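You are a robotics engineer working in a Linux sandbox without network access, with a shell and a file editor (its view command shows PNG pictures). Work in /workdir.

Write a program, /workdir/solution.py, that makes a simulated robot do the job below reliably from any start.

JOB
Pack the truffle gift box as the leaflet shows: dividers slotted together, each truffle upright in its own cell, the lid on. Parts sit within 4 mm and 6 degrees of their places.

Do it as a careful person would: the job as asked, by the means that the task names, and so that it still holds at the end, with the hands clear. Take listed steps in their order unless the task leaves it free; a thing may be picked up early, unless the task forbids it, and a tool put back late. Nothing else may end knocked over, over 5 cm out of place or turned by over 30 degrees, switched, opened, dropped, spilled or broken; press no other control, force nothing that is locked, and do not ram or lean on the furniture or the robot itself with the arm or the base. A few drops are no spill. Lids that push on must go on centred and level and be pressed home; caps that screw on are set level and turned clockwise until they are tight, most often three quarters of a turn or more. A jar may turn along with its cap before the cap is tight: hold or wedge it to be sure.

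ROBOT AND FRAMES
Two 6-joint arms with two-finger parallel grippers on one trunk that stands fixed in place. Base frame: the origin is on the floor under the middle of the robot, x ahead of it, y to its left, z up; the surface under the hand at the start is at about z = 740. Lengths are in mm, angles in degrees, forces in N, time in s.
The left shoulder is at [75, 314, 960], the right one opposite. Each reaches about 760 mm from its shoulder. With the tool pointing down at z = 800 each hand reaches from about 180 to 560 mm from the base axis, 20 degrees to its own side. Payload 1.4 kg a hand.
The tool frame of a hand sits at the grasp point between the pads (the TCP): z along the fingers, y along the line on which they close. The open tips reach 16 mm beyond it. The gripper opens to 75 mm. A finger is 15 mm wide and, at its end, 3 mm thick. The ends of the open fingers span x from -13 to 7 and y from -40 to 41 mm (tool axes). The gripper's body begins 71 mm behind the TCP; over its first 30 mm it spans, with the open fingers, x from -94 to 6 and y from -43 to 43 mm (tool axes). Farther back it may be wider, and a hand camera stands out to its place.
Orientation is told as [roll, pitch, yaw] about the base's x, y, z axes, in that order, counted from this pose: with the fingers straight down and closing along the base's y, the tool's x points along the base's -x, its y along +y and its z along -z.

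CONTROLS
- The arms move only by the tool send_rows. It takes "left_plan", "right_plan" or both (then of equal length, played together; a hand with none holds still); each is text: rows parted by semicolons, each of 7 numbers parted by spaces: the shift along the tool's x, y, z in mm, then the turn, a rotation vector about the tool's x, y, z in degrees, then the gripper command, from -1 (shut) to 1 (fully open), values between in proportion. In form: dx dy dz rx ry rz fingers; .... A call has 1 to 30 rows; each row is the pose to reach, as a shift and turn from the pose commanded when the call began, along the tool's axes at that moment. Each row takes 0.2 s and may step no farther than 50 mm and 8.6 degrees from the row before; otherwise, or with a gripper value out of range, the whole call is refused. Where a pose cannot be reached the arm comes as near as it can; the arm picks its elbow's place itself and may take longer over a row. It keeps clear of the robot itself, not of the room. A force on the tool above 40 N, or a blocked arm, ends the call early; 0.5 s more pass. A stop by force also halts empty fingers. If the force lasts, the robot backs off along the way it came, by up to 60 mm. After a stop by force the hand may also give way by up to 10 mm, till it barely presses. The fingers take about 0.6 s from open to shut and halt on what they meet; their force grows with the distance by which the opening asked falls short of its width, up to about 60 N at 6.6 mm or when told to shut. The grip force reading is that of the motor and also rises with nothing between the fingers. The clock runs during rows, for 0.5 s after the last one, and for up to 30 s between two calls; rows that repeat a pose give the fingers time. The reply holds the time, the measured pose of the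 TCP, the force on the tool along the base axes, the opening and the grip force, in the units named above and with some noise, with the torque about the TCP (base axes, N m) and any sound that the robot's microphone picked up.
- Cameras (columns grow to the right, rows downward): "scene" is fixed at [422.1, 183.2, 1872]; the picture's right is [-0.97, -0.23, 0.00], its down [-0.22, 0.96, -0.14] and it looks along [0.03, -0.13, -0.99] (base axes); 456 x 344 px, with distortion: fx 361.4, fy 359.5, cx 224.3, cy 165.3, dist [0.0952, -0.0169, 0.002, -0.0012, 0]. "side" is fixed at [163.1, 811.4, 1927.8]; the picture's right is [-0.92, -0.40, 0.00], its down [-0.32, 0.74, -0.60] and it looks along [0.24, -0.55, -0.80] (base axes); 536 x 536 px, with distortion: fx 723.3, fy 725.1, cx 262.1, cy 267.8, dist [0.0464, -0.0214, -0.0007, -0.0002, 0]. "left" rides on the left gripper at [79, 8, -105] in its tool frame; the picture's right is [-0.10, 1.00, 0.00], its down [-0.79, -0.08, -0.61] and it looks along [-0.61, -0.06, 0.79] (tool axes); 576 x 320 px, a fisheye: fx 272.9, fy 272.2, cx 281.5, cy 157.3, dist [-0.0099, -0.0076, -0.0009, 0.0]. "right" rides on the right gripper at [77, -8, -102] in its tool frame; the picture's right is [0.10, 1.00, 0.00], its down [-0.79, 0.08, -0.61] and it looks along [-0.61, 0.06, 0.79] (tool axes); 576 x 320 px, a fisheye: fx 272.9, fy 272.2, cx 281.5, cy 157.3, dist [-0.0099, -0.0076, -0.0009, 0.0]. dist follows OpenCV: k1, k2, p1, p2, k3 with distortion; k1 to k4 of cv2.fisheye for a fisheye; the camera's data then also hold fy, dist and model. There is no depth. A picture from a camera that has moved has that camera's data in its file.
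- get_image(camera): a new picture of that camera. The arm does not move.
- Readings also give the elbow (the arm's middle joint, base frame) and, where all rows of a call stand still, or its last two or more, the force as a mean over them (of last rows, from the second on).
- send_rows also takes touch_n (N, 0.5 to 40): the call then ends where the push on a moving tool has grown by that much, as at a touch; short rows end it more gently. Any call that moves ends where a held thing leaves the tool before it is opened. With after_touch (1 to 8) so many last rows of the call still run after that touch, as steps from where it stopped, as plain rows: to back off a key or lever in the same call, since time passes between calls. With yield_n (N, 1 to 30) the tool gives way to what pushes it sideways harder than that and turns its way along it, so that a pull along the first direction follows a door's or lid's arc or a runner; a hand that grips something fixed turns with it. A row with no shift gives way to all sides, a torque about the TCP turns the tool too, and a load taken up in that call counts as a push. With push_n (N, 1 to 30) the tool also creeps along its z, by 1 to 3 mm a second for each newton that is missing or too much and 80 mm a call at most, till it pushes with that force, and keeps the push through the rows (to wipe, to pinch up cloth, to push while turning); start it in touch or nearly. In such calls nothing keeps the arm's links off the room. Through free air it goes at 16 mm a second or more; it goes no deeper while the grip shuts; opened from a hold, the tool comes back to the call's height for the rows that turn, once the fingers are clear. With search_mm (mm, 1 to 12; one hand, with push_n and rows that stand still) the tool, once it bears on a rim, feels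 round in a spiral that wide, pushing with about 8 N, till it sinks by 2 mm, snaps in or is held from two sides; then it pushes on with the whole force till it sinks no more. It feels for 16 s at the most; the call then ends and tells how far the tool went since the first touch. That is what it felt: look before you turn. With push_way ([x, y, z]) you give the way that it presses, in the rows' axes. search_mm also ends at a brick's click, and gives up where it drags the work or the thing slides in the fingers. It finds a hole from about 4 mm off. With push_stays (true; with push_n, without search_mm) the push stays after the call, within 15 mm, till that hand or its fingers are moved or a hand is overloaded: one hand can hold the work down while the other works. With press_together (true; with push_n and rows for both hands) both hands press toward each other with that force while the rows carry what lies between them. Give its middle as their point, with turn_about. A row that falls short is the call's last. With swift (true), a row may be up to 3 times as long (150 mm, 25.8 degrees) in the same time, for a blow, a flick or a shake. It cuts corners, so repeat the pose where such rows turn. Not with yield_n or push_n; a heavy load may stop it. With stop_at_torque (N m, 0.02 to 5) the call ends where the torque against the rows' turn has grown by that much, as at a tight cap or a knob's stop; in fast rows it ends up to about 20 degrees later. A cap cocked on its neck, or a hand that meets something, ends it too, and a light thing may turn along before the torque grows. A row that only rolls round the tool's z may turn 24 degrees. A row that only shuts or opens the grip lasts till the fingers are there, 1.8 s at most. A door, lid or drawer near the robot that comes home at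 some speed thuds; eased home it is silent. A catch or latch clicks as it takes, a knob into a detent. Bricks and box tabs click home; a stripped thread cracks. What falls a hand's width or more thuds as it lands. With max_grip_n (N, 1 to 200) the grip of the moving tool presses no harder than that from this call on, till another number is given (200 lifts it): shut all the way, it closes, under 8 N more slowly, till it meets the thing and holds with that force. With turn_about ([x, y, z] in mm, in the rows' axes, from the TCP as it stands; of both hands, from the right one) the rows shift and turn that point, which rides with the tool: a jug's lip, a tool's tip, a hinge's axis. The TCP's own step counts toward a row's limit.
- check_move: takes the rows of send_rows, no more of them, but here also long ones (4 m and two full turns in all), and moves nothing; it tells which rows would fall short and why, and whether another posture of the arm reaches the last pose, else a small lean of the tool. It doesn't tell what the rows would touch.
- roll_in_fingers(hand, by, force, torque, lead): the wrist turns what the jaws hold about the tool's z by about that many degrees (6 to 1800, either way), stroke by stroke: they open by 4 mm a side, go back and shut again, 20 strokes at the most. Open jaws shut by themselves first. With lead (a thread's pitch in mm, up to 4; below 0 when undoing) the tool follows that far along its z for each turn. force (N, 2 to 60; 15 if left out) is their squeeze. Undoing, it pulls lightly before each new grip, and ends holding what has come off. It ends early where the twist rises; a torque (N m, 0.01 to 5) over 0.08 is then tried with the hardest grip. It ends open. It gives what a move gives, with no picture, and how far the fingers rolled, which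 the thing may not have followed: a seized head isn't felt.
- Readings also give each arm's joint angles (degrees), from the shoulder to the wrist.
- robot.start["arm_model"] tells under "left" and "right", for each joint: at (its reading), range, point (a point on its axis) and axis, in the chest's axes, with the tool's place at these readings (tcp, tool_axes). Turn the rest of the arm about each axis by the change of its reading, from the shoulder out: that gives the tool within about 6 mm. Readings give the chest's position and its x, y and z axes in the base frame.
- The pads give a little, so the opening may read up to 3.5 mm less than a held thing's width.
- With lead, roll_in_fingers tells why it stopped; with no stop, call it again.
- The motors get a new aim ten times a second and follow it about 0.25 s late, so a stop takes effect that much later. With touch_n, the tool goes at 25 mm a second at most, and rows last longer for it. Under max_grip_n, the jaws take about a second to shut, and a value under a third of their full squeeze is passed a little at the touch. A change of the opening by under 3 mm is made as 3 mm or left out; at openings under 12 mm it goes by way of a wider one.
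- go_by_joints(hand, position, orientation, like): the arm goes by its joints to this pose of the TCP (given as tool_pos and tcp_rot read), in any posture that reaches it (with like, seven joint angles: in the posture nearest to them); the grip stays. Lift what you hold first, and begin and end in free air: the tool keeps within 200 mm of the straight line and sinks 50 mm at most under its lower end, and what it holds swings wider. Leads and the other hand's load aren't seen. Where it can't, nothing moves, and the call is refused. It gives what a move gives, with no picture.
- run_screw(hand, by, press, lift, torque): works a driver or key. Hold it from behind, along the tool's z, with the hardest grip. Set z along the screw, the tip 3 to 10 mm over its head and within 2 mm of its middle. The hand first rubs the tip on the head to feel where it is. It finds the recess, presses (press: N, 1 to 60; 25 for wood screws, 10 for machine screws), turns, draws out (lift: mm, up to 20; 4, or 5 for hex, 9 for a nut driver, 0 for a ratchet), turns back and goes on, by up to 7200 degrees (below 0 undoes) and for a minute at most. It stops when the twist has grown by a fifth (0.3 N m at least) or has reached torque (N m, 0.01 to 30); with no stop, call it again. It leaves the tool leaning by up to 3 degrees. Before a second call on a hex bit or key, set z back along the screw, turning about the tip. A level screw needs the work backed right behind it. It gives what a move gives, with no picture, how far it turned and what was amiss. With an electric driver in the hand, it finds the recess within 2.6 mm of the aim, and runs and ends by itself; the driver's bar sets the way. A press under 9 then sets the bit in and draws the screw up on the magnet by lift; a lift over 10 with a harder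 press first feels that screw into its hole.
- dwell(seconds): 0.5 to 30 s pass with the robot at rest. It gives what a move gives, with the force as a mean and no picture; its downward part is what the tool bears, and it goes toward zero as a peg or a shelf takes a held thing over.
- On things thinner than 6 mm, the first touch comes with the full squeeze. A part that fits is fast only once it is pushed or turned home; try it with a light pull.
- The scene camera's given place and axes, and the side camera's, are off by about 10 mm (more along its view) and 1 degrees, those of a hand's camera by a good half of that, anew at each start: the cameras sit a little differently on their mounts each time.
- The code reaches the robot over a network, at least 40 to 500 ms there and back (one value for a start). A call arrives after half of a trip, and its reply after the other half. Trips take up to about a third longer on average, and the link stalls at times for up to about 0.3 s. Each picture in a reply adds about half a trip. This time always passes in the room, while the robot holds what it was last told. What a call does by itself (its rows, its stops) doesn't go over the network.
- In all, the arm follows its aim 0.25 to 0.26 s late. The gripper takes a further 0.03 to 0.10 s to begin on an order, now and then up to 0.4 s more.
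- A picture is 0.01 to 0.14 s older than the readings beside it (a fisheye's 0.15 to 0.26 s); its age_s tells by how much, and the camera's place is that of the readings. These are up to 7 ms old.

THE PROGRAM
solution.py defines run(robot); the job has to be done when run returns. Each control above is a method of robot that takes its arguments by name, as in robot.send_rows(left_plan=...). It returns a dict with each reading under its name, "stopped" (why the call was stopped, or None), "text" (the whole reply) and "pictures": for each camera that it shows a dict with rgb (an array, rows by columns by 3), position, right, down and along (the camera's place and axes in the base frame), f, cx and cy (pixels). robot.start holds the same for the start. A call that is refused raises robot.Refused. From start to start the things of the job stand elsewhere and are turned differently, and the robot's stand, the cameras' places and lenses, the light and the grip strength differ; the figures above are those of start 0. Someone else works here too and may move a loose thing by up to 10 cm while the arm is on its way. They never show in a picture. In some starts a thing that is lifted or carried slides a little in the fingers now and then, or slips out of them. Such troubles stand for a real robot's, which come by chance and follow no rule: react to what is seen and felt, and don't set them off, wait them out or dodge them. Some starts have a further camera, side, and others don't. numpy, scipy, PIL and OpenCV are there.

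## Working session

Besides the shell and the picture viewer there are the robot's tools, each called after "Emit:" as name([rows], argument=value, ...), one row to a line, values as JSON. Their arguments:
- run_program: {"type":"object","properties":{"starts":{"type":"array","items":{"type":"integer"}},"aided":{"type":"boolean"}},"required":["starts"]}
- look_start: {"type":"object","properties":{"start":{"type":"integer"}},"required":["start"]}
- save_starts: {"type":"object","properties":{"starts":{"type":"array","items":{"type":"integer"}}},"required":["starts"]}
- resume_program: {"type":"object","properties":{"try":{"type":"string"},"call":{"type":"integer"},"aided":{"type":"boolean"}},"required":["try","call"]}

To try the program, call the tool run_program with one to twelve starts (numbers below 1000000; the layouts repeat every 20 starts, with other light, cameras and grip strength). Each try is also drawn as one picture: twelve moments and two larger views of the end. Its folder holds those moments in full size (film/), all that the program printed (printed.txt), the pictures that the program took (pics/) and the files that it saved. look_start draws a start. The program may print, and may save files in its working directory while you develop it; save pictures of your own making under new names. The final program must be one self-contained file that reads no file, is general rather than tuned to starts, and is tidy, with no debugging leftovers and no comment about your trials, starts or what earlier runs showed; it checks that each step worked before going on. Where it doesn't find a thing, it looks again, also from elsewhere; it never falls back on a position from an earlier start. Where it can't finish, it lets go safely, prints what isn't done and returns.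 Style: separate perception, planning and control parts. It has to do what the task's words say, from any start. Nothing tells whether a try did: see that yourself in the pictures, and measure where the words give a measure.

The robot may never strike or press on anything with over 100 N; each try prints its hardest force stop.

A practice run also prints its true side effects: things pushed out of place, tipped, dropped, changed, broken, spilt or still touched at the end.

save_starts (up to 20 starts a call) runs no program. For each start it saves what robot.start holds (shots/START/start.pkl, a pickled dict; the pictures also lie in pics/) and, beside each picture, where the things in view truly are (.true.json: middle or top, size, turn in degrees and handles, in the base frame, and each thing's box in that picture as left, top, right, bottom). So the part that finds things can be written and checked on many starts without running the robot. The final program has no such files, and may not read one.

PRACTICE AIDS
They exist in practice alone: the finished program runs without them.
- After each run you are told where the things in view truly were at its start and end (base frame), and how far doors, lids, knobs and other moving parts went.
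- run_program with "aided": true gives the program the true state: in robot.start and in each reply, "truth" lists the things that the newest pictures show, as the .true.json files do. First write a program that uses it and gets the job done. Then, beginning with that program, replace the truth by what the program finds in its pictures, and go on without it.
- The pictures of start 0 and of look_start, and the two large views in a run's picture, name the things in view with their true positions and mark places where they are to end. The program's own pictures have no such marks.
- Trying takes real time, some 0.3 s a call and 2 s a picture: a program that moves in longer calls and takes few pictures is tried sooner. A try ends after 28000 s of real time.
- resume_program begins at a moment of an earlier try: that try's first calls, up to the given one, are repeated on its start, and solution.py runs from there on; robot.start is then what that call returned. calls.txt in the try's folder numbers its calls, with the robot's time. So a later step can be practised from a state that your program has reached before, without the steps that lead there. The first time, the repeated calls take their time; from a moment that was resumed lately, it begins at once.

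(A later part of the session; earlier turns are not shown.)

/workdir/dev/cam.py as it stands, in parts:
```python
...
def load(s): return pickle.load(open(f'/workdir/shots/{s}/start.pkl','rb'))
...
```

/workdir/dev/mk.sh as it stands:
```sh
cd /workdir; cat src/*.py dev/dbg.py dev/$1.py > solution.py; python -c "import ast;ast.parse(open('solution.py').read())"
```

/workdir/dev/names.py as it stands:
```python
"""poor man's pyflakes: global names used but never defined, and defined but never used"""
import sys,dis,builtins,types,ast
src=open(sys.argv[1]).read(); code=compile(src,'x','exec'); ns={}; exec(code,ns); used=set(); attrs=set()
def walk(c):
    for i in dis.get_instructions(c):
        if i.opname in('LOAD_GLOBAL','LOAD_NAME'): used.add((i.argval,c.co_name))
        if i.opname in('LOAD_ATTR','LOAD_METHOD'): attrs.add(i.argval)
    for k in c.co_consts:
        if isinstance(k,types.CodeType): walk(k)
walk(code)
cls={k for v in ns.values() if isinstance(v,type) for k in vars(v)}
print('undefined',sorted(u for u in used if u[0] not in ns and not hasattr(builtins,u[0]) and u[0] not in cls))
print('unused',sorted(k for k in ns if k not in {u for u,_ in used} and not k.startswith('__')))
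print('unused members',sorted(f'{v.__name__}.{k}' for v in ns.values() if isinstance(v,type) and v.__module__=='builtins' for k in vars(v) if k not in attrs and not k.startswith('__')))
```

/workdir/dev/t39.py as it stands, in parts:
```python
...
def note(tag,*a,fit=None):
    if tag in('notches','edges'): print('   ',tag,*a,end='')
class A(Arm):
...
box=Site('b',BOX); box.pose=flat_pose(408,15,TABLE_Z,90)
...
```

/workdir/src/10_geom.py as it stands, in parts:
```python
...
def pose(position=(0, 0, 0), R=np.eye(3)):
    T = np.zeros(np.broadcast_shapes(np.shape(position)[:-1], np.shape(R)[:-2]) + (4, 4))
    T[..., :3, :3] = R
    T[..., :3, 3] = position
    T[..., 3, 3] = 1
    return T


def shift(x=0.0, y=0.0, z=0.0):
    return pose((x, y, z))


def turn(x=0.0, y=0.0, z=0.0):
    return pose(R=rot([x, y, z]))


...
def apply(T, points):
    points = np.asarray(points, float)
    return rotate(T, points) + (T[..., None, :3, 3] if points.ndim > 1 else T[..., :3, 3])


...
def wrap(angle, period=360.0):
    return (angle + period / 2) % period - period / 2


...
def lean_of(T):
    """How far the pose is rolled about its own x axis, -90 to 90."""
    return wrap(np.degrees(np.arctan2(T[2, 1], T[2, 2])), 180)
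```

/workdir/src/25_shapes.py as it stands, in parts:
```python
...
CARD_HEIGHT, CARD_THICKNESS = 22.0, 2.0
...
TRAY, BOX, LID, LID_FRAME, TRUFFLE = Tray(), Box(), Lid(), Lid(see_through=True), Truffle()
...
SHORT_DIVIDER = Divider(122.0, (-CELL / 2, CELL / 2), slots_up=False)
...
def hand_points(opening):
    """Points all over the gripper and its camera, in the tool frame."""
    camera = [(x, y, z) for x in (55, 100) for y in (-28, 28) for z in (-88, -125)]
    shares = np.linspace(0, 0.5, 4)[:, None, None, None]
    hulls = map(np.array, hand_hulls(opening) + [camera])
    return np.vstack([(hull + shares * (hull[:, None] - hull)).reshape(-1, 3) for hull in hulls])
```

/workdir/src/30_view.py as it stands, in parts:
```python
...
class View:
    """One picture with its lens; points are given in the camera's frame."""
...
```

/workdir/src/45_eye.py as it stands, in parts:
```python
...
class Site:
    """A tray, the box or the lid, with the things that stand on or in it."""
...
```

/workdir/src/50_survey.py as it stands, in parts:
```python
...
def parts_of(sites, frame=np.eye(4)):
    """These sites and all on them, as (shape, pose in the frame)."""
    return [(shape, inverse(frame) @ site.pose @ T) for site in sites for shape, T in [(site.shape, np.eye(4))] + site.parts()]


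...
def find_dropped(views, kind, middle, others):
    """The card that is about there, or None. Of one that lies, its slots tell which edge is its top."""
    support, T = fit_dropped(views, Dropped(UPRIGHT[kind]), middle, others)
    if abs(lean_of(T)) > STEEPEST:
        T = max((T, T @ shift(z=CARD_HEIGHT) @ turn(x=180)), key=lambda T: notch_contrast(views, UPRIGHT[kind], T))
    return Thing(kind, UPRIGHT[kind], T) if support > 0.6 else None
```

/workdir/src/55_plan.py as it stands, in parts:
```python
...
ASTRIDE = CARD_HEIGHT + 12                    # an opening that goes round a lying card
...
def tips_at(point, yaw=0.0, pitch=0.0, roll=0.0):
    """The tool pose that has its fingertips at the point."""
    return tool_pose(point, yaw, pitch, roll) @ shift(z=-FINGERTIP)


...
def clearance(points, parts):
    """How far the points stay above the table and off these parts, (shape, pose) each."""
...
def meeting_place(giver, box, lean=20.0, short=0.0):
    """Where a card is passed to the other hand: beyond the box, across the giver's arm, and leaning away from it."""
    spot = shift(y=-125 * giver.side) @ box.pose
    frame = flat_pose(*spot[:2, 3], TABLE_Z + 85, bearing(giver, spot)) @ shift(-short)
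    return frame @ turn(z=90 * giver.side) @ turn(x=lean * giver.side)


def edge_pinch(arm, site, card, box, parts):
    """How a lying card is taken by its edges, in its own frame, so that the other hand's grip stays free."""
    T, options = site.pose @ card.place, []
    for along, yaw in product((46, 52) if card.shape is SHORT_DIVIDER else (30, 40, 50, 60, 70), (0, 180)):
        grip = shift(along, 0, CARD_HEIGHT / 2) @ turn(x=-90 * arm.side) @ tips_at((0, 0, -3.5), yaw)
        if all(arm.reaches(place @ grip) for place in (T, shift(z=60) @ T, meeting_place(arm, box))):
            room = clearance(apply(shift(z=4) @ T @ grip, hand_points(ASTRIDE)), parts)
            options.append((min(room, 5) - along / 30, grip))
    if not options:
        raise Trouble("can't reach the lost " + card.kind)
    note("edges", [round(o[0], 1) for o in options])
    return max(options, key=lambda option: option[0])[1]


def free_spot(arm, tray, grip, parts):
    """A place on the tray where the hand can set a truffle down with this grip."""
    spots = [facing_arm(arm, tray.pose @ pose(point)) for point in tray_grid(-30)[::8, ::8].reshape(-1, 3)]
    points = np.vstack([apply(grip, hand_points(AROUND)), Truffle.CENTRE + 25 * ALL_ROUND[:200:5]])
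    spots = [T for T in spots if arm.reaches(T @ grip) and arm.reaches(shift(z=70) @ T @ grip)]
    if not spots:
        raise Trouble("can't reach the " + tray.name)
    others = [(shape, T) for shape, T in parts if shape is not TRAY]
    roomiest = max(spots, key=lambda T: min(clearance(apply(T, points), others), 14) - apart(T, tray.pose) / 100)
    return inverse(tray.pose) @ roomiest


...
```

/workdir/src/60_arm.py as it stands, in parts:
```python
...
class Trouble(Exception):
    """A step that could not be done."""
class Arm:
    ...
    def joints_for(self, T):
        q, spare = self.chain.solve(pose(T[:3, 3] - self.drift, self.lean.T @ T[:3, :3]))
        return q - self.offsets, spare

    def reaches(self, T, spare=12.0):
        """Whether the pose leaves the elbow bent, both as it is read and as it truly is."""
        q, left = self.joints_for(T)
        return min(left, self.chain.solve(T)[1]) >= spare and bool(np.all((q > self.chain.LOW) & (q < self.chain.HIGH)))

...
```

```bash
cd /workdir && cat > dev/t40.py <<'EOF'
exec(open('/workdir/dev/t39.py').read().split("for side in (1,-1)")[0])
for s in '4006 4012 4013'.split():
    kind='short divider'
    for f in sorted(glob.glob(f'/workdir/runs/056_start{s}/views_*.pkl')):
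        d=pickle.load(open(f,'rb'))
        if np.allclose(d['spot'],np.eye(4)): continue
        views=[]
        for v in d['views']:
            w=View.__new__(View); w.__dict__.update(v); w._responses={}; views.append(w)
        tray=Site('t',TRAY); tray.pose=d['pose']; box.pose=d['box']; arm=A(-1)
        card=find_dropped(views,kind,d['spot'],parts_of((tray,box),tray.pose))
        if card.place[2, 1] * arm.side < 0: card.place = card.place @ turn(z=180)
        T=tray.pose@card.place
        print('\n',s,T[:3,3],'x',T[:3,0],'top',T[:3,2],'box',box.pose[:3,3])
        for yaw in (0,180):
            grip = shift(46, 0, CARD_HEIGHT / 2) @ turn(x=-90 * arm.side) @ tips_at((0, 0, -3.5), yaw)
            for place in (T, shift(z=60) @ T, meeting_place(arm, box)):
                print('  ',yaw,(place@grip)[:3,3],*arm.joints_for(place@grip),arm.reaches(place@grip))
        break
print(arm.chain.LOW,arm.chain.HIGH)
EOF
python dev/t40.py; sed -n 330,470p src/70_skills.py
```

```text
    notches 451.3654479980469    notches 25.33708953857422
 4006 [ 505.5 -216.5  748.8] x [-0.1  1.   0. ] top [-0.9 -0.1  0.4] box [416.8  13.8 740. ]
   0 [ 497.8 -170.9  764.7] [ 19.4  87.3   0.  -64.6   6.4  75.2] -24.54167705047564 False
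   0 [ 497.8 -170.9  824.7] [ 19.4  81.    0.  -58.3   6.4  75.2] -30.663828900330827 False
   0 [447.4 103.6 839.6] [  38.2   47.2  102.3 -219.    11.9  -85.6] 192.13839210365023 True
   180 [ 497.8 -170.9  764.7] [ 10.   87.3   0.  -63.9   2.7 -96.1] -7.979365075727287 False
   180 [ 497.8 -170.9  824.7] [ 10.   80.8   0.  -57.4   2.7 -96.1] -14.24744039309087 False
   180 [447.4 103.6 839.6] [  50.6   46.1  105.1 -221.2    0.3   90.1] 202.16829753238108 True
    notches 22.85720443725586    notches 689.557373046875
 4012 [ 473.9 -157.4  749.4] x [0.8 0.6 0. ] top [-0.6  0.8 -0. ] box [406.   14.1 740. ]
   0 [ 503.4 -120.6  762.5] [  23.3   70.7   29.4 -100.8   -0.    14.4] 16.834203381679174 True
   0 [ 503.4 -120.6  822.5] [ 23.3  68.3  20.3 -89.4  -0.   14.4] 8.099429435805405 False
   0 [437.2 104.3 839.6] [  38.9   46.4  104.  -220.    12.1  -85.5] 198.43486096842207 True
   180 [ 503.4 -120.6  762.5] [  20.5   48.6   73.  -122.4    0.  -162.7] 101.25740699326616 False
   180 [ 503.4 -120.6  822.5] [  20.5   42.5   69.1 -112.3    0.  -162.7] 90.94821258976361 False
   180 [437.2 104.3 839.6] [  51.5   45.4  106.9 -222.3    0.3   90.1] 208.6239210472694 True
    notches 30.154600143432617    notches 719.0184936523438
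 4013 [ 491.9 -212.4  756. ] x [ 0.5  0.9 -0.1] top [-0.9  0.5 -0.1] box [412.6  15.9 740. ]
   0 [ 506.1 -166.2  763.7] [  22.2   66.1   39.5 -104.3   -6.4   36.5] 30.301236626194452 True
   0 [ 506.1 -166.2  823.7] [ 22.2  62.1  33.4 -94.2  -6.4  36.5] 21.82451280205487 True
   0 [443.6 105.9 839.6] [  38.7   47.1  102.5 -219.1   11.9  -85.6] 193.05993001463048 True
   180 [ 506.1 -166.2  763.7] [  15.3   48.7   71.7 -119.9   -6.5 -136.6] 97.74184280461736 False
   180 [ 506.1 -166.2  823.7] [  15.3   42.7   67.5 -109.7   -6.5 -136.6] 86.89091285115603 False
   180 [443.6 105.9 839.6] [  51.1   46.   105.4 -221.4    0.3   90.1] 203.1128190486255 True
[-140.  -80.   12. -250.  -85. -115.] [140. 115. 158. -80.  85. 115.]
    arm.load.held = inverse(grip)


def slot_card(arm, box, place):
    """Lowers the card and tells whether it is home. It is pushed only lightly, since it wedges in the box if it tilts.

    If it has slid in the fingers, these may be what keeps it from going home.
    """
    card = arm.load
    arm.sink(HOVER - BOX_WALL + 9)
    miss = offset(arm, box, place, keep=False)
    if 2 < miss[2] < 8:
        arm.rise(-miss[2] - 2, step=3, touching=True)
        miss = offset(arm, box, place, keep=False)
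    if skew(card, miss) > 3.5:
        return False
    if 3 <= miss[2] < CARD_HEIGHT - 3.5 and np.linalg.norm((card_pinch(card.shape) @ card.held)[:3, 3]) > 5:
        regrip_card(arm, box, place, miss[2])
    return miss[2] < 3


def set_card(arm, box, place):
    card = arm.load
    for press, aside in ((10, 0), (6, 0), (6, -1), (6, 1), (6, -2), (6, 2)):
        level_card(arm, box, card_rest(card.shape, place), press)
        hover = at_height(place, HOVER) @ shift(y=aside)
        if line_up_card(arm, box, hover) and slot_card(arm, box, place):
            break
        arm.move(*(arm.carrying_to(box.pose @ at_height(hover, z)) for z in (WINDOW, CLEAR)), step=8, touching=True)
    else:
        raise Trouble("the %s doesn't go home" % card.kind)
    arm.let_go(16)
    arm.rise(50)
    if not find_seated(box, look_into(arm, box), card.kind, place):
        raise Trouble("the %s isn't in its slots" % card.kind)


def take_truffle(arm, tray, truffle, cell):
    grip = truffle_grip(cell)
    truffle.place = inverse(tray.pose) @ facing_arm(arm, tray.pose @ truffle.place)
    aim_at(arm, tray, truffle, grip, (30,), AROUND)
    for _ in range(3):
        arm.move(tray.pose @ truffle.place @ grip, step=10)
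        view = arm.see(tray, NEAR)
        if tray.fit(truffle, [view]) < 0.45:
            raise Trouble("lost sight of the " + truffle.kind)
        miss = difference(inverse(truffle.place) @ arm.eye.hand_in(view), grip)
        note("reach", miss)
        if np.all(np.abs(miss[:3]) < (2.0, 2.5, 1.3)):
            break
    else:
        if np.any(np.abs(miss[:3]) > 4):
            raise Trouble("can't get at the " + truffle.kind)
    truffle.held = centred(inverse(arm.eye.hand_in(view)) @ truffle.place, Truffle.CENTRE)
    arm.grip(tray, truffle, 4)
    arm.rise(60, step=15, rest=0, touching=True)
    check_grip(arm)


def steer(arm, box, tool, within, tries):
    """Works the tool to a pose in the box's frame, by sight."""
    for _ in range(tries):
        miss = difference(arm.eye.hand_in(see_box(arm, box)), tool)
        note("steer", miss)
        if np.hypot(*miss[:2]) < within and -2.5 < miss[2] < 1.3:
            break
        if arm.force[2] > 6:
            raise Trouble("the %s hand doesn't get into the cell" % arm.hand)
        arm.move(arm.steered_to(box.pose @ tool), step=5, touching=True)


def enter_cell(arm, box, tool):
    """Lowers the tool to a pose in the box's frame, with a stop above the dividers."""
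    arm.settle(box.pose @ shift(z=12) @ tool, within=1.5, tries=2)
    steer(arm, box, shift(z=12) @ tool, 2.0, 2)
    arm.move(arm.steered_to(box.pose @ tool), step=6, touching=True)
    steer(arm, box, tool, 1.1, 3)


def set_truffle(arm, box, place):
    """Stands the truffle in its cell. The fingers narrow on their way out, so that they can't take the dividers along."""
    truffle = arm.load
    check_load(arm, carry_over(arm, box, shift(z=48) @ place))
    enter_cell(arm, box, place @ shift(*RELEASE) @ inverse(truffle.held))
    check_grip(arm)
    arm.let_go(IN_CELL)
    truffle.place = place
    box.things.append(truffle)
    arm.rise(13, step=5, touching=True)
    arm.fingers(IN_CELL - 5, rest=2)
    arm.rise(32, step=16)
    view = see_box(arm, box)
    if box.fit(truffle, [view], (3, 3, 1)) < 0.55 or not flavour(box, [view], truffle):
        check_cell(box, look_into(arm, box), place)
    if truffle not in box.things:
        raise Trouble("the %s isn't in its cell" % truffle.kind)
    note("placed", untwist(inverse(place) @ truffle.place)[:2], 1.2, truth("box"), truth(truffle.kind, box.pose @ place))


def centre_truffle(arm, box, truffle, cell):
    tool, opening = centring_pinch(arm, box, truffle, cell)
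    arm.attend(box)
    arm.move(at_height(arm.goal, max(arm.goal[2, 3], TABLE_Z + 80)), box.pose @ shift(z=40) @ tool, opening=IN_CELL)
    see_box(arm, box)
    enter_cell(arm, box, tool)
    with suppress(Trouble):   # the fingers may ride over its top, which is told as a loss
        arm.fingers(opening, rest=5, max_grip_n=3)
    arm.fingers(opening + 7)
    arm.rise(40, step=10)
    box.fit(truffle, [see_box(arm, box)], (3, 3, 1))
    note("centred", truffle.place[:2, 3] - cell[:2, 3], truth(truffle.kind, box.pose @ cell))


def look_into(arm, box, viewpoints=INTO_CELLS):
    views = []
    arm.attend(box)
    for stance in viewpoints:
        arm.move(viewpoint(arm, box.pose, *stance), opening=Arm.OPEN)
        views.append(see_box(arm, box))
    return views


def take_stray(arm, site, truffle, grip):
    """Takes a truffle from wherever it lies. The hand goes by the truffle alone, since the site may be out of view."""
    spot = Site(truffle.kind, truffle.shape)
    spot.pose = site.pose @ truffle.place
    covers = [(shape, inverse(spot.pose) @ T) for shape, T in obstacles([site], spot.pose)]
    arm.attend(site)
    arm.attend(spot)
    arm.move(at_height(arm.goal, max(arm.goal[2, 3], TABLE_Z + 110)), shift(z=75) @ spot.pose @ grip, opening=AROUND - 4)
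    for height, spread in ((45, 8), (22, 4), (0, 3)):
        arm.settle(shift(z=height) @ spot.pose @ grip, within=1.5, tries=2)
        arm.see(spot, (spread, 0.001, 1.5, 0.001), covers=covers)
    arm.settle(spot.pose @ grip, within=1.2, tries=2)
    note("stray", spot.pose[:3, 3], truth("truffle", spot.pose))
    arm.grip(site, truffle, 4)
    arm.rise(60, step=15, rest=0, touching=True)


def take_out(arm, box, truffle, cell):
    """Takes a truffle from a cell, where there is room for the fingers only once it is in the middle."""
```

```bash
cd /workdir && sed -n 150,284p src/50_survey.py; cat src/20_kin.py
```

```text
    for site, size, margin in [(box, BOX_SIZE, 10)] + [(tray, TRAY_SIZE, 0) for tray in trays]:
        feet = clear_of(feet, box, site, size, margin)
    find_truffles(box, views, np.vstack([feet, level_grid(*BOX_SIZE[:2] - 15, RIB_TOP).reshape(-1, 3)]), 0.72)
    for cell in CELLS:
        check_cell(box, views, cell)


def in_cell(thing, cell):
    return thing.kind in FLAVOURS and np.linalg.norm(thing.place[:3, 3] - cell[:3, 3]) < 12


def check_cell(box, views, cell):
    """Lists anew what is in the cell. A truffle that was stood there is taken to be upright still."""
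    known = next((thing for thing in box.things if in_cell(thing, cell)), None)
    if known and known.shape is TRUFFLE and box.fit(known, views, (3, 3, 1)) > 0.3 and flavour(box, views, known):
        return
    box.things = [thing for thing in box.things if thing is not known]
    add_truffle(box, views, cell, 3, 0.3, 0.35)


def find_seated(box, views, kind, place):
    """Adds a divider to the box's list if it shows at its place there."""
    thing = Thing(kind, SEATED[kind], place)
    shows = box.fit(thing, views, (0.5, 1, 0.5)) > 0.5
    if shows:
        box.things.append(Thing(kind, thing.shape, place))
    return shows


def gold_on_grey(view, points):
    """How much these points look like gold card on a tray, 0 to 1."""
    return np.clip((yellowness(view.sample(points)[0]) - yellowness(view.grey) - 0.06) / 0.12, 0, 1)


def gold_anywhere(view, points):
    return np.clip((view.golden.colours(view.pixels(apply(inverse(view.pose), points)))[..., 0] - DULL) / 70, 0, 1)


def gold_map(views, grid, heights, gold_at):
    """How gold it looks at these heights over each point of the grid."""
    columns = grid[:, :, None] + np.outer(heights, UP)
    shown = [view.sample(columns)[1] for view in views]
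    gold = sum((gold_at(view, columns) * seen).mean(-1) for view, seen in zip(views, shown))
    return (gold / np.maximum(sum(seen.mean(-1) for seen in shown), 0.8)).astype(np.float32)


def gold_bars(gold, grid, least):
    """The straight gold lines in such a map, the clearest first, as (score, pose of the middle, length)."""
    yaws = np.arange(0, 180, 3.0)
    half = int(SHORT_DIVIDER.half / GRID_STEP)
    bar = np.zeros((2 * half + 1,) * 2, np.float32)
    bar[half] = 1 / len(bar)
    bars = [cv2.warpAffine(bar, cv2.getRotationMatrix2D((half, half), -yaw, 1), bar.shape) for yaw in yaws]
    for _ in range(8):
        scores = np.array([cv2.filter2D(gold, -1, bar, borderType=cv2.BORDER_CONSTANT) for bar in bars])
        k, row, column = np.unravel_index(scores.argmax(), scores.shape)
        if scores[k, row, column] < least:
            break
        place = flat_pose(*grid[row, column], yaws[k])
        along, across = np.moveaxis(apply(inverse(place), grid)[..., :2], -1, 0)
        strip = (np.abs(across) < 4) & (np.abs(along) < 125) & (gold > 0.6 * scores[k, row, column])
        first, last = np.percentile(along[strip], (2, 98))
        gold[(np.abs(across) < 25) & (np.abs(along) < 125)] = 0
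        note("bar", float(scores[k, row, column]), place[:3, 3], yaws[k], float(last - first))
        yield scores[k, row, column], place @ shift((first + last) / 2), last - first


def find_dividers(tray, views):
    """Adds to the tray's list the dividers that stand upright on it."""
    grid = tray_grid(0)
    for score, place, length in gold_bars(gold_map(views, grid, (3, 7, 11, 15, 19), gold_on_grey), grid, 0.33):
        kind = "long divider" if length > 127 else "short divider"
        thing = Thing(kind, UPRIGHT[kind], place)
        if length > 90 and score + tray.fit(thing, views, (5, 1.5, 1)) > 1:
            tray.things.append(thing)


def parts_of(sites, frame=np.eye(4)):
    """These sites and all on them, as (shape, pose in the frame)."""
    return [(shape, inverse(frame) @ site.pose @ T) for site in sites for shape, T in [(site.shape, np.eye(4))] + site.parts()]


def without_cards(views, site, sites):
    """The views, which are posed on the site, with the dividers that these sites list left out."""
    cards = [(shape, T) for shape, T in parts_of(sites, site.pose) if isinstance(shape, (Divider, Seated))]
    for view, (shape, T) in product(views, cards):
        low, high = np.add(shape.blocks[0], [[-3], [3]])
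        view.hide(apply(inverse(view.pose) @ T, np.array(list(product(*np.linspace(low, high, 4).T)))), 2)
    return views


def spot_card(site, views):
    """Roughly where the middle of a dropped card is, on or near the site; None if none shows."""
    half, heights = (TRAY_SIZE[:2] + (40, 170), (5, 12, 19)) if site.shape is TRAY else (BOX_SIZE[:2] + 90, (8, 20, 35, 50))
    grids = [level_grid(*half, z) for z in heights]
    bars = [next(gold_bars(gold_map(views, grid, (-2, 2), gold_anywhere), grid, 0.4), (0, None)) for grid in grids]
    return max(bars, key=lambda bar: bar[0])[1]


def fit_dropped(views, shape, middle, others):
    """Fits a card that may stand, lean or lie about there; returns how much of it the views confirm, and its pose."""
    def prepared(T, spread):
        foot = shift(z=-CARD_HEIGHT / 2)
        return Fit([(view.golden, visible_edges([(shape, T @ foot)], view.pose[:3, 3], others).moved(inverse(T)),
                     lambda x, back=inverse(view.pose): back @ T @ twist(x)) for view in views], spread, slack=1.75)

    results = []
    for lean in range(-90, 90, 30):
        T = middle @ turn(x=lean)
        T = T @ twist(prepared(T, (15, 6, 6, 12, 4, 4)).search(draws=3000, finalists=4).x)
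        for _ in range(2):
            fit = prepared(T, (4, 2, 2, 6, 1.5, 1.5)).refine((4, 3, 2))
            T = T @ twist(fit.x)
        note("dropped", lean, float(fit.quality), float(fit.support), T[:3, 3], heading(T), float(lean_of(T)), fit=fit)
        results.append((fit.support, T @ turn(x=180 * (T[2, 2] < 0)) @ shift(z=-CARD_HEIGHT / 2)))
    return max(results, key=lambda result: result[0])


def notch_contrast(views, shape, T):
    """How clearly a card's slots show where this pose has them."""
    points, total = shape.notches[:, None] + np.outer((-7, 7, *range(-3, 4)), (1, 0, 0)), 0.0
    for view in views:
        colours, shown = view.sample(apply(T, points))
        against_flanks = np.linalg.norm(colours[:, 2:, None] - colours[:, None, :2], axis=-1).min(-1)
        total += against_flanks.max(1) @ shown.all(1)
    note("notches", float(total))
    return total


def find_dropped(views, kind, middle, others):
    """The card that is about there, or None. Of one that lies, its slots tell which edge is its top."""
    support, T = fit_dropped(views, Dropped(UPRIGHT[kind]), middle, others)
    if abs(lean_of(T)) > STEEPEST:
        T = max((T, T @ shift(z=CARD_HEIGHT) @ turn(x=180)), key=lambda T: notch_contrast(views, UPRIGHT[kind], T))
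    return Thing(kind, UPRIGHT[kind], T) if support > 0.6 else None


class Kinematics:
    """The arm's chain: swing, shoulder, elbow, wrist pitch, wrist roll, tool spin."""

    UPPER, FORE, WRIST = 264.0, 252.24, 74.0
    TOOL = pose((-44.0, 0.0, -166.3), FINGERS_DOWN)
    LOW = np.array([-140.0, -80.0, 12.0, -250.0, -85.0, -115.0])
    HIGH = np.array([140.0, 115.0, 158.0, -80.0, 85.0, 115.0])

    def __init__(self, side):
        self.root = np.array([60.0, 300.0 * side, 960.0])

    def frames(self, q):
        """The pose of each link at its joint, then that of the tool."""
        offsets = (self.root, (20, 0, 0), (0, 0, self.UPPER), (0, 0, self.FORE), (0, 0, -self.WRIST), (0, 0, 0))
        frames, T = [], np.eye(4)
        for k, (offset, axis) in enumerate(zip(offsets, JOINT_AXES)):
            T = T @ pose(offset, rot(q[..., k, None] * axis))
            frames.append(T)
        return frames + [T @ self.TOOL]

    def forward(self, q):
        return self.frames(q)[-1]

    def solve(self, T):
        """The joint angles for a tool pose, and how many mm the arm has to spare."""
        wrist = T @ inverse(self.TOOL)
        x, y, z = wrist[:3, 3] - self.root
        swing = np.degrees(np.arctan2(y, x))
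        pitch, roll, spin = Rotation.from_matrix(rot([0, 0, -swing]) @ wrist[:3, :3]).as_euler("YXZ", degrees=True)
        out = np.hypot(x, y) - 20 + self.WRIST * np.sin(np.radians(pitch))
        up = z + self.WRIST * np.cos(np.radians(pitch))
        span = np.hypot(out, up)
        bend = np.arccos(np.clip((span ** 2 - self.UPPER ** 2 - self.FORE ** 2) / (2 * self.UPPER * self.FORE), -1, 1))
        shoulder = np.arctan2(out, up) - np.arctan2(self.FORE * np.sin(bend), self.UPPER + self.FORE * np.cos(bend))
        shoulder, bend = np.degrees([shoulder, bend])
        return np.array([swing, shoulder, bend, pitch - shoulder - bend, roll, spin]), self.UPPER + self.FORE - span
```

```bash
cd /workdir && grep -n "STEEPEST\|def lean_of" -A0 src/*.py | head; grep -n "def lean_of" -A4 src/*.py; cat dev/ed.py | head -30; python - <<'EOF'
import re
p='/workdir/src/55_plan.py'; s=open(p).read()
old=s[s.index('def edge_pinch'):s.index('def free_spot')]
new='''def edge_pinch(arm, site, card, box, parts):
    """How a lying card is taken by its edges, in its own frame, so that the other hand's grip stays free."""
    T, options = site.pose @ card.place, []
    roll = wrap(90 - lean_of(T), 180) / 2
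    tips = (0, 0, -3.5 - CARD_HEIGHT / 2 * abs(np.radians(roll)))
    for along, yaw, pitch in product((46, 52) if card.shape is SHORT_DIVIDER else range(30, 80, 10), (0, 180), (0, 15)):
        grip = shift(along, 0, CARD_HEIGHT / 2) @ turn(x=roll - 90 * arm.side) @ tips_at(tips, yaw, pitch)
        if all(arm.reaches(place @ grip, 6) for place in (T, shift(z=60) @ T, meeting_place(arm, box))):
            room = clearance(apply(shift(z=5) @ T @ grip, hand_points(ASTRIDE)), parts)
            options.append((min(room, 5) - along / 30 - pitch / 5, grip))
    if not options:
        raise Trouble("can't reach the lost " + card.kind)
    note("edges", [round(o[0], 1) for o in options])
    return max(options, key=lambda option: option[0])[1]


'''
open(p,'w').write(s.replace(old,new))
EOF
sed -i "s/W=tray.pose@card.place; print('\\\\n',s,'top',W\[:3,2\],/W=tray.pose@card.place; print('\\\\n',s,'top',W[:3,2],'z',(W@grip)[:3,2],/" dev/t39.py; python dev/t39.py | tail -14
```

```text
src/10_geom.py:111:def lean_of(T):
--
src/25_shapes.py:17:STEEPEST = 56.0                                # a card that leans farther lies: no finger gets behind its top
--
src/50_survey.py:282:    if abs(lean_of(T)) > STEEPEST:
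--
src/70_skills.py:260:    if not card or abs(lean_of(card.place)) > STEEPEST:
--
src/80_job.py:164:            if abs(lean_of(card.place)) > STEEPEST:
src/10_geom.py:111:def lean_of(T):
src/10_geom.py-112-    """How far the pose is rolled about its own x axis, -90 to 90."""
src/10_geom.py-113-    return wrap(np.degrees(np.arctan2(T[2, 1], T[2, 2])), 180)

def sub(f,a,b):
    f='/workdir/'+f; s=open(f).read(); assert s.count(a)==1,(f,a,s.count(a)); open(f,'w').write(s.replace(a,b))
def cut(f,a,b,new):
    f='/workdir/'+f; s=open(f).read(); i=s.index(a); j=s.index(b,i) if b else len(s); open(f,'w').write(s[:i]+new+s[j:])
-1 180 (20, 0) [439.1 105.2 839.6] [  51.4   45.7  106.3 -222.     0.3   90.1] 206.67606006638687 True
 taker -38.34079273386319 -20.0 [-20.4  34.1  65.8 -96.8  -9.5 -18.2] 82.8014914159815
    notches 28.62360954284668    notches 1608.8739013671875    edges [4.0, np.float64(0.6), 4.0, np.float64(2.8), np.float64(-0.6), np.float64(2.9), np.float64(1.6), np.float64(-1.8), np.float64(1.7), np.float64(0.4), np.float64(-3.0), np.float64(0.5), np.float64(-0.8), np.float64(-4.3), np.float64(-0.8)]
 4001 top [-1.  -0.1 -0. ] z [-0.   0.1 -1. ] tcp [490.3 184.  756.7] [ -21.7   58.6   56.1 -112.3    4.5  -60. ]
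    notches 24.522701263427734    notches 960.433349609375    edges [np.float64(1.8), np.float64(-1.0), np.float64(1.9), np.float64(-2.4), np.float64(1.7), np.float64(-2.8), np.float64(1.7), np.float64(-2.1), np.float64(2.0), np.float64(-2.5), np.float64(2.0), np.float64(-1.7), np.float64(2.4), np.float64(-2.2), np.float64(2.3), np.float64(-1.4), 2.7, np.float64(-1.9), np.float64(2.6), np.float64(-1.1)]
 4002 top [ 1.  0. -0.] z [-0.   0.1 -1. ] tcp [494.3 251.7 763.8] [  -2.    48.5   72.1 -120.3    3.7   92.5]
    notches 33.02970886230469    notches 1021.5525512695312    edges [np.float64(-3.5), np.float64(-2.6), np.float64(1.1), np.float64(-2.9), np.float64(-3.6), np.float64(0.1), np.float64(-3.1), np.float64(-6.7), np.float64(-1.0), np.float64(-4.3), np.float64(-6.4), np.float64(-2.8), np.float64(-4.6), np.float64(-7.7), np.float64(-4.6)]
 4004 top [-1.  -0.  -0.1] z [ 0.   0.1 -1. ] tcp [488.2 139.6 754.3] [ -17.    50.4   70.9 -122.     4.6  109.3]
    notches 451.3654479980469    notches 25.33708953857422    edges [np.float64(-0.4), np.float64(-5.0), np.float64(-0.4), np.float64(-0.6), np.float64(-5.1), np.float64(-0.6)]
 4006 top [-0.9 -0.1  0.4] z [-0.2 -0.  -1. ] tcp [ 494.9 -171.   763.2] [ 20.6  68.9  34.  -91.7   3.5  73.1]
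    notches 22.85720443725586    notches 689.557373046875    edges [3.5, 0.5, 0.3]
 4012 top [-0.6  0.8 -0. ] z [ 0.  0. -1.] tcp [ 503.4 -120.6  762.5] [  23.3   70.7   29.3 -100.7    0.1   14.4]
    notches 30.154600143432617    notches 719.0184936523438    edges [np.float64(2.2), np.float64(-1.3), np.float64(2.0), np.float64(-2.0)]
 4013 top [-0.9  0.5 -0.1] z [-0.  -0.1 -1. ] tcp [ 506.5 -166.5  763.3] [  21.6   68.1   35.6 -101.1   -4.6   37. ]
```

```bash
cd /workdir && sh dev/mk.sh e22 && python dev/names.py solution.py
```

```text
undefined [('_s', '<module>')]
unused ['MOVES', 'TOPPLED_0', 'TOPPLED_1', 'TOPPLED_10', 'TOPPLED_11', 'TOPPLED_12', 'TOPPLED_13', 'TOPPLED_14', 'TOPPLED_15', 'TOPPLED_16', 'TOPPLED_17', 'TOPPLED_18', 'TOPPLED_19', 'TOPPLED_2', 'TOPPLED_20', 'TOPPLED_21', 'TOPPLED_22', 'TOPPLED_23', 'TOPPLED_3', 'TOPPLED_4', 'TOPPLED_5', 'TOPPLED_6', 'TOPPLED_7', 'TOPPLED_8', 'TOPPLED_9', 'report', 'restore', 'run']
unused members []
```

Emit:
run_program(starts=[4001,4002,4004,4006,4012,4013], aided=true)

```text
start 4001: the program ran to its end; ended at 503 s after 320 calls; force stops 0; side effects: none; picture: runs/057_start4001/film.png
truly, at the start (base frame, mm): gift box middle [564.0, -2.0, 759.0], turned -119.0 degrees; long divider middle [658.0, 350.0, 759.0], turned -90.0 degrees; long divider middle [698.0, 350.0, 759.0], turned -90.0 degrees; short divider middle [448.0, -275.0, 759.0], turned -90.0 degrees; short divider middle [483.0, -275.0, 759.0], turned -90.0 degrees; short divider middle [518.0, -275.0, 759.0], turned -90.0 degrees; carob truffle middle [468.0, 437.0, 763.0], turned -90.0 degrees; carob truffle middle [468.0, 379.0, 763.0], turned -90.0 degrees; carob truffle middle [468.0, 321.0, 763.0],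 turned -90.0 degrees; carob truffle middle [468.0, 263.0, 763.0], turned -90.0 degrees; coconut truffle middle [528.0, 437.0, 763.0], turned -90.0 degrees; coconut truffle middle [528.0, 379.0, 763.0], turned -90.0 degrees; coconut truffle middle [528.0, 321.0, 763.0], turned -90.0 degrees; coconut truffle middle [528.0, 263.0, 763.0], turned -90.0 degrees; raspberry truffle middle [588.0, 437.0, 763.0], turned -90.0 degrees; raspberry truffle middle [588.0, 379.0, 763.0], turned -90.0 degrees
truly, at the end (base frame, mm): gift box middle [405.0, 9.0, 759.0], turned -90.0 degrees; long divider middle [384.0, 9.0, 756.0], turned -90.0 degrees; long divider middle [427.0, 9.0, 756.0], turned -90.0 degrees; short divider middle [406.0, 9.0, 756.0], turned 179.0 degrees; short divider middle [406.0, 52.0, 756.0], turned 180.0 degrees; short divider middle [405.0, -33.0, 756.0], turned 179.0 degrees; carob truffle middle [336.0, 437.0, 763.0], turned -91.0 degrees; carob truffle middle [335.0, 379.0, 763.0], turned -91.0 degrees; carob truffle middle [334.0, 321.0, 763.0], turned -91.0 degrees; carob truffle middle [333.0, 263.0, 763.0], turned -91.0 degrees; coconut truffle middle [396.0, 436.0, 763.0], turned -91.0 degrees; coconut truffle middle [395.0, 378.0, 763.0], turned -91.0 degrees; coconut truffle middle [394.0, 320.0, 763.0], turned -91.0 degrees; coconut truffle middle [392.0, 262.0, 763.0], turned -91.0 degrees; raspberry truffle middle [456.0, 435.0, 763.0], turned -91.0 degrees; raspberry truffle middle [455.0, 377.0, 763.0], turned -91.0 degrees
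case {'kind': np.str_('long divider'), 'share': 0.5125026153046361, 'skip': 1}
Trouble (calibrate the right arm): the looks at the box don't agree
dropped at row 6 11 [469.28 163.63 844.51] [(383, 9, 756, -90, 0), (482, 196, 756, -82, 31), (448, -275, 759, -90, 0), (483, -275, 759, -90, 0), (518, -275, 759, -90, 0)]
Trouble (place a long divider): practice drop
undone []

start 4002: the program ran to its end; ended at 658 s after 330 calls; force stops 0; side effects: none; picture: runs/057_start4002/film.png
truly, at the start (base frame, mm): gift box middle [565.0, 20.0, 759.0], turned -83.0 degrees; long divider middle [658.0, 350.0, 759.0], turned -90.0 degrees; long divider middle [698.0, 350.0, 759.0], turned -90.0 degrees; short divider middle [448.0, -275.0, 759.0], turned -90.0 degrees; short divider middle [483.0, -275.0, 759.0], turned -90.0 degrees; short divider middle [518.0, -275.0, 759.0], turned -90.0 degrees; carob truffle middle [468.0, 437.0, 763.0], turned -90.0 degrees; carob truffle middle [468.0, 379.0, 763.0], turned -90.0 degrees; carob truffle middle [468.0, 321.0, 763.0], turned -90.0 degrees; carob truffle middle [468.0, 263.0, 763.0], turned -90.0 degrees; coconut truffle middle [528.0, 437.0, 763.0], turned -90.0 degrees; coconut truffle middle [528.0, 379.0, 763.0], turned -90.0 degrees; coconut truffle middle [528.0, 321.0, 763.0], turned -90.0 degrees; coconut truffle middle [528.0, 263.0, 763.0], turned -90.0 degrees; raspberry truffle middle [588.0, 437.0, 763.0], turned -90.0 degrees; raspberry truffle middle [588.0, 379.0, 763.0], turned -90.0 degrees
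truly, at the end (base frame, mm): gift box middle [405.0, 16.0, 759.0], turned -90.0 degrees; long divider middle [426.0, 16.0, 756.0], turned -90.0 degrees; long divider middle [384.0, 15.0, 756.0], turned 90.0 degrees; short divider middle [406.0, 16.0, 756.0], turned -180.0 degrees; short divider middle [405.0, -27.0, 756.0], turned -180.0 degrees; short divider middle [405.0, 58.0, 756.0], turned -180.0 degrees; carob truffle middle [340.0, 379.0, 763.0], turned -92.0 degrees; carob truffle middle [338.0, 321.0, 763.0], turned -92.0 degrees; carob truffle middle [336.0, 263.0, 763.0], turned -92.0 degrees; coconut truffle middle [402.0, 435.0, 763.0], turned -92.0 degrees; coconut truffle middle [400.0, 377.0, 763.0], turned -92.0 degrees; coconut truffle middle [398.0, 319.0, 763.0], turned -92.0 degrees; coconut truffle middle [396.0, 261.0, 763.0], turned -92.0 degrees; raspberry truffle middle [462.0, 433.0, 763.0], turned -92.0 degrees; raspberry truffle middle [460.0, 375.0, 763.0], turned -92.0 degrees; raspberry truffle middle [458.0, 317.0, 763.0], turned -92.0 degrees
case {'kind': np.str_('long divider'), 'share': 0.5557705968387947, 'skip': 1}
dropped at row 7 12 [439.29 143.35 840.27] [(425, 15, 756, -89, 0), (486, 181, 747, -87, 90), (448, -275, 759, -90, 0), (483, -275, 759, -90, 0), (518, -275, 759, -90, 0)]
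Trouble (place a long divider): practice drop
undone []

start 4004: the program ran to its end; ended at 584 s after 314 calls; force stops 0; side effects: none; picture: runs/057_start4004/film.png
truly, at the start (base frame, mm): gift box middle [569.0, 76.0, 759.0], turned -87.0 degrees; long divider middle [658.0, 350.0, 759.0], turned -90.0 degrees; long divider middle [698.0, 350.0, 759.0], turned -90.0 degrees; short divider middle [448.0, -275.0, 759.0], turned -90.0 degrees; short divider middle [483.0, -275.0, 759.0], turned -90.0 degrees; short divider middle [518.0, -275.0, 759.0], turned -90.0 degrees; carob truffle middle [468.0, 437.0, 763.0], turned -90.0 degrees; carob truffle middle [468.0, 379.0, 763.0], turned -90.0 degrees; carob truffle middle [468.0, 321.0, 763.0], turned -90.0 degrees; carob truffle middle [468.0, 263.0, 763.0], turned -90.0 degrees; coconut truffle middle [528.0, 437.0, 763.0], turned -90.0 degrees; coconut truffle middle [528.0, 379.0, 763.0], turned -90.0 degrees; coconut truffle middle [528.0, 321.0, 763.0], turned -90.0 degrees; coconut truffle middle [528.0, 263.0, 763.0], turned -90.0 degrees; raspberry truffle middle [588.0, 437.0, 763.0], turned -90.0 degrees; raspberry truffle middle [588.0, 379.0, 763.0], turned -90.0 degrees
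truly, at the end (base frame, mm): gift box middle [417.0, 18.0, 759.0], turned -85.0 degrees; long divider middle [438.0, 20.0, 756.0], turned -85.0 degrees; long divider middle [396.0, 17.0, 756.0], turned 95.0 degrees; short divider middle [417.0, 18.0, 756.0], turned -175.0 degrees; short divider middle [421.0, -23.0, 756.0], turned -175.0 degrees; short divider middle [414.0, 61.0, 756.0], turned -175.0 degrees; carob truffle middle [345.0, 438.0, 763.0], turned -92.0 degrees; carob truffle middle [344.0, 380.0, 763.0], turned -92.0 degrees; carob truffle middle [342.0, 322.0, 763.0], turned -91.0 degrees; carob truffle middle [341.0, 264.0, 763.0], turned -91.0 degrees; coconut truffle middle [405.0, 436.0, 763.0], turned -92.0 degrees; coconut truffle middle [404.0, 378.0, 763.0], turned -92.0 degrees; coconut truffle middle [402.0, 320.0, 763.0], turned -91.0 degrees; coconut truffle middle [401.0, 262.0, 763.0], turned -91.0 degrees; raspberry truffle middle [465.0, 435.0, 763.0], turned -92.0 degrees; raspberry truffle middle [463.0, 377.0, 763.0], turned -92.0 degrees
case {'kind': np.str_('long divider'), 'share': 0.5653402677151484, 'skip': 1}
dropped at row 7 12 [448.83 144.21 845.09] [(437, 19, 756, -85, 0), (486, 189, 747, -89, 90), (448, -275, 759, -90, 0), (483, -275, 759, -90, 0), (518, -275, 759, -90, 0)]
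Trouble (place a long divider): practice drop
undone []

start 4006: the program ran to its end; ended at 458 s after 281 calls; force stops 0; side effects: none; picture: runs/057_start4006/film.png
truly, at the start (base frame, mm): gift box middle [566.0, -10.0, 759.0], turned -113.0 degrees; long divider middle [658.0, 350.0, 759.0], turned -90.0 degrees; long divider middle [698.0, 350.0, 759.0], turned -90.0 degrees; short divider middle [448.0, -275.0, 759.0], turned -90.0 degrees; short divider middle [483.0, -275.0, 759.0], turned -90.0 degrees; short divider middle [518.0, -275.0, 759.0], turned -90.0 degrees; carob truffle middle [468.0, 437.0, 763.0], turned -90.0 degrees; carob truffle middle [468.0, 379.0, 763.0], turned -90.0 degrees; carob truffle middle [468.0, 321.0, 763.0], turned -90.0 degrees; carob truffle middle [468.0, 263.0, 763.0], turned -90.0 degrees; coconut truffle middle [528.0, 437.0, 763.0], turned -90.0 degrees; coconut truffle middle [528.0, 379.0, 763.0], turned -90.0 degrees; coconut truffle middle [528.0, 321.0, 763.0], turned -90.0 degrees; coconut truffle middle [528.0, 263.0, 763.0], turned -90.0 degrees; raspberry truffle middle [588.0, 437.0, 763.0], turned -90.0 degrees; raspberry truffle middle [588.0, 379.0, 763.0], turned -90.0 degrees
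truly, at the end (base frame, mm): gift box middle [412.0, 7.0, 759.0], turned -87.0 degrees; long divider middle [391.0, 6.0, 756.0], turned -87.0 degrees; long divider middle [433.0, 8.0, 756.0], turned -87.0 degrees; short divider middle [412.0, 8.0, 756.0], turned -177.0 degrees; short divider middle [410.0, 50.0, 756.0], turned -177.0 degrees; short divider middle [426.0, 152.0, 741.0], turned 143.0 degrees; carob truffle middle [329.0, 438.0, 763.0], turned -92.0 degrees; carob truffle middle [327.0, 380.0, 763.0], turned -92.0 degrees; carob truffle middle [326.0, 323.0, 763.0], turned -92.0 degrees; carob truffle middle [324.0, 265.0, 763.0], turned -92.0 degrees; coconut truffle middle [389.0, 437.0, 763.0], turned -92.0 degrees; coconut truffle middle [387.0, 379.0, 763.0], turned -92.0 degrees; coconut truffle middle [386.0, 321.0, 763.0], turned -92.0 degrees; coconut truffle middle [384.0, 263.0, 763.0], turned -92.0 degrees; raspberry truffle middle [449.0, 435.0, 763.0], turned -92.0 degrees; raspberry truffle middle [447.0, 377.0, 763.0], turned -92.0 degrees
case {'kind': np.str_('short divider'), 'share': 0.2956272094816157, 'skip': 2}
dropped at row 3 9 [ 467.07 -152.6   844.33] [(391, 6, 756, -87, 0), (433, 8, 756, -87, 0), (412, 8, 756, -177, 0), (410, 50, 756, -177, 0), (489, -209, 756, -91, 90)]
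Trouble (place a short divider): practice drop
Trouble (place a short divider): the left arm was stopped: stopped in row 2 (right hand): the held thing left the tool; the commanded pose is now the measured one
Trouble (place a short divider): the short divider isn't in the fingers
undone ['place a short divider']

start 4012: the program ran to its end; ended at 427 s after 284 calls; force stops 0; side effects: none; picture: runs/057_start4012/film.png
truly, at the start (base frame, mm): gift box middle [570.0, 30.0, 759.0], turned -72.0 degrees; long divider middle [658.0, 350.0, 759.0], turned -90.0 degrees; long divider middle [698.0, 350.0, 759.0], turned -90.0 degrees; short divider middle [448.0, -275.0, 759.0], turned -90.0 degrees; short divider middle [483.0, -275.0, 759.0], turned -90.0 degrees; short divider middle [518.0, -275.0, 759.0], turned -90.0 degrees; carob truffle middle [468.0, 437.0, 763.0], turned -90.0 degrees; carob truffle middle [468.0, 379.0, 763.0], turned -90.0 degrees; carob truffle middle [468.0, 321.0, 763.0], turned -90.0 degrees; carob truffle middle [468.0, 263.0, 763.0], turned -90.0 degrees; coconut truffle middle [528.0, 437.0, 763.0], turned -90.0 degrees; coconut truffle middle [528.0, 379.0, 763.0], turned -90.0 degrees; coconut truffle middle [528.0, 321.0, 763.0], turned -90.0 degrees; coconut truffle middle [528.0, 263.0, 763.0], turned -90.0 degrees; raspberry truffle middle [588.0, 437.0, 763.0], turned -90.0 degrees; raspberry truffle middle [588.0, 379.0, 763.0], turned -90.0 degrees
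truly, at the end (base frame, mm): gift box middle [416.0, 17.0, 759.0], turned -87.0 degrees; long divider middle [437.0, 18.0, 756.0], turned -87.0 degrees; long divider middle [395.0, 15.0, 756.0], turned -87.0 degrees; short divider middle [416.0, 17.0, 756.0], turned -177.0 degrees; short divider middle [419.0, -26.0, 756.0], turned -177.0 degrees; short divider middle [435.0, 152.0, 741.0], turned 146.0 degrees; carob truffle middle [349.0, 438.0, 763.0], turned -92.0 degrees; carob truffle middle [348.0, 380.0, 763.0], turned -92.0 degrees; carob truffle middle [346.0, 322.0, 763.0], turned -91.0 degrees; carob truffle middle [345.0, 264.0, 763.0], turned -91.0 degrees; coconut truffle middle [409.0, 436.0, 763.0], turned -92.0 degrees; coconut truffle middle [408.0, 378.0, 763.0], turned -92.0 degrees; coconut truffle middle [406.0, 320.0, 763.0], turned -91.0 degrees; coconut truffle middle [405.0, 262.0, 763.0], turned -91.0 degrees; raspberry truffle middle [469.0, 435.0, 763.0], turned -92.0 degrees; raspberry truffle middle [468.0, 377.0, 763.0], turned -92.0 degrees
case {'kind': np.str_('short divider'), 'share': 0.43380926877772874, 'skip': 2}
dropped at row 10 22 [ 466.99 -125.45  843.95] [(437, 18, 756, -87, 0), (395, 15, 756, -87, 0), (416, 17, 756, -177, 0), (419, -26, 756, -177, 0), (464, -140, 748, -145, 97)]
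Trouble (place a short divider): practice drop
Trouble (place a short divider): the left arm was stopped: stopped in row 2 (right hand): the held thing left the tool; the commanded pose is now the measured one
Trouble (place a short divider): the short divider isn't in the fingers
undone ['place a short divider']

start 4013: the program ran to its end; ended at 427 s after 278 calls; force stops 0; side effects: none; picture: runs/057_start4013/film.png
truly, at the start (base frame, mm): gift box middle [558.0, 17.0, 759.0], turned -55.0 degrees; long divider middle [658.0, 350.0, 759.0], turned -90.0 degrees; long divider middle [698.0, 350.0, 759.0], turned -90.0 degrees; short divider middle [448.0, -275.0, 759.0], turned -90.0 degrees; short divider middle [483.0, -275.0, 759.0], turned -90.0 degrees; short divider middle [518.0, -275.0, 759.0], turned -90.0 degrees; carob truffle middle [468.0, 437.0, 763.0], turned -90.0 degrees; carob truffle middle [468.0, 379.0, 763.0], turned -90.0 degrees; carob truffle middle [468.0, 321.0, 763.0], turned -90.0 degrees; carob truffle middle [468.0, 263.0, 763.0], turned -90.0 degrees; coconut truffle middle [528.0, 437.0, 763.0], turned -90.0 degrees; coconut truffle middle [528.0, 379.0, 763.0], turned -90.0 degrees; coconut truffle middle [528.0, 321.0, 763.0], turned -90.0 degrees; coconut truffle middle [528.0, 263.0, 763.0], turned -90.0 degrees; raspberry truffle middle [588.0, 437.0, 763.0], turned -90.0 degrees; raspberry truffle middle [588.0, 379.0, 763.0], turned -90.0 degrees
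truly, at the end (base frame, mm): gift box middle [410.0, 19.0, 759.0], turned -88.0 degrees; long divider middle [431.0, 21.0, 756.0], turned -89.0 degrees; long divider middle [389.0, 19.0, 756.0], turned -88.0 degrees; short divider middle [410.0, 20.0, 756.0], turned -179.0 degrees; short divider middle [410.0, -22.0, 756.0], turned -179.0 degrees; short divider middle [417.0, 157.0, 741.0], turned -35.0 degrees; carob truffle middle [334.0, 437.0, 763.0], turned -92.0 degrees; carob truffle middle [333.0, 379.0, 763.0], turned -92.0 degrees; carob truffle middle [331.0, 321.0, 763.0], turned -91.0 degrees; carob truffle middle [330.0, 263.0, 763.0], turned -91.0 degrees; coconut truffle middle [394.0, 436.0, 763.0], turned -92.0 degrees; coconut truffle middle [393.0, 378.0, 763.0], turned -92.0 degrees; coconut truffle middle [391.0, 320.0, 763.0], turned -91.0 degrees; coconut truffle middle [390.0, 262.0, 763.0], turned -91.0 degrees; raspberry truffle middle [454.0, 434.0, 763.0], turned -92.0 degrees; raspberry truffle middle [453.0, 376.0, 763.0], turned -92.0 degrees
case {'kind': np.str_('short divider'), 'share': 0.2528868631804134, 'skip': 2}
dropped at row 6 23 [ 485.06 -189.93  845.76] [(431, 21, 756, -89, 0), (389, 19, 756, -88, 0), (410, 20, 756, -179, 0), (410, -22, 756, -179, 0), (506, -215, 757, -116, 85)]
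Trouble (place a short divider): practice drop
Trouble (place a short divider): the left arm was stopped: stopped in row 2 (right hand): the held thing left the tool; the commanded pose is now the measured one
Trouble (place a short divider): the short divider isn't in the fingers
undone ['place a short divider']
```

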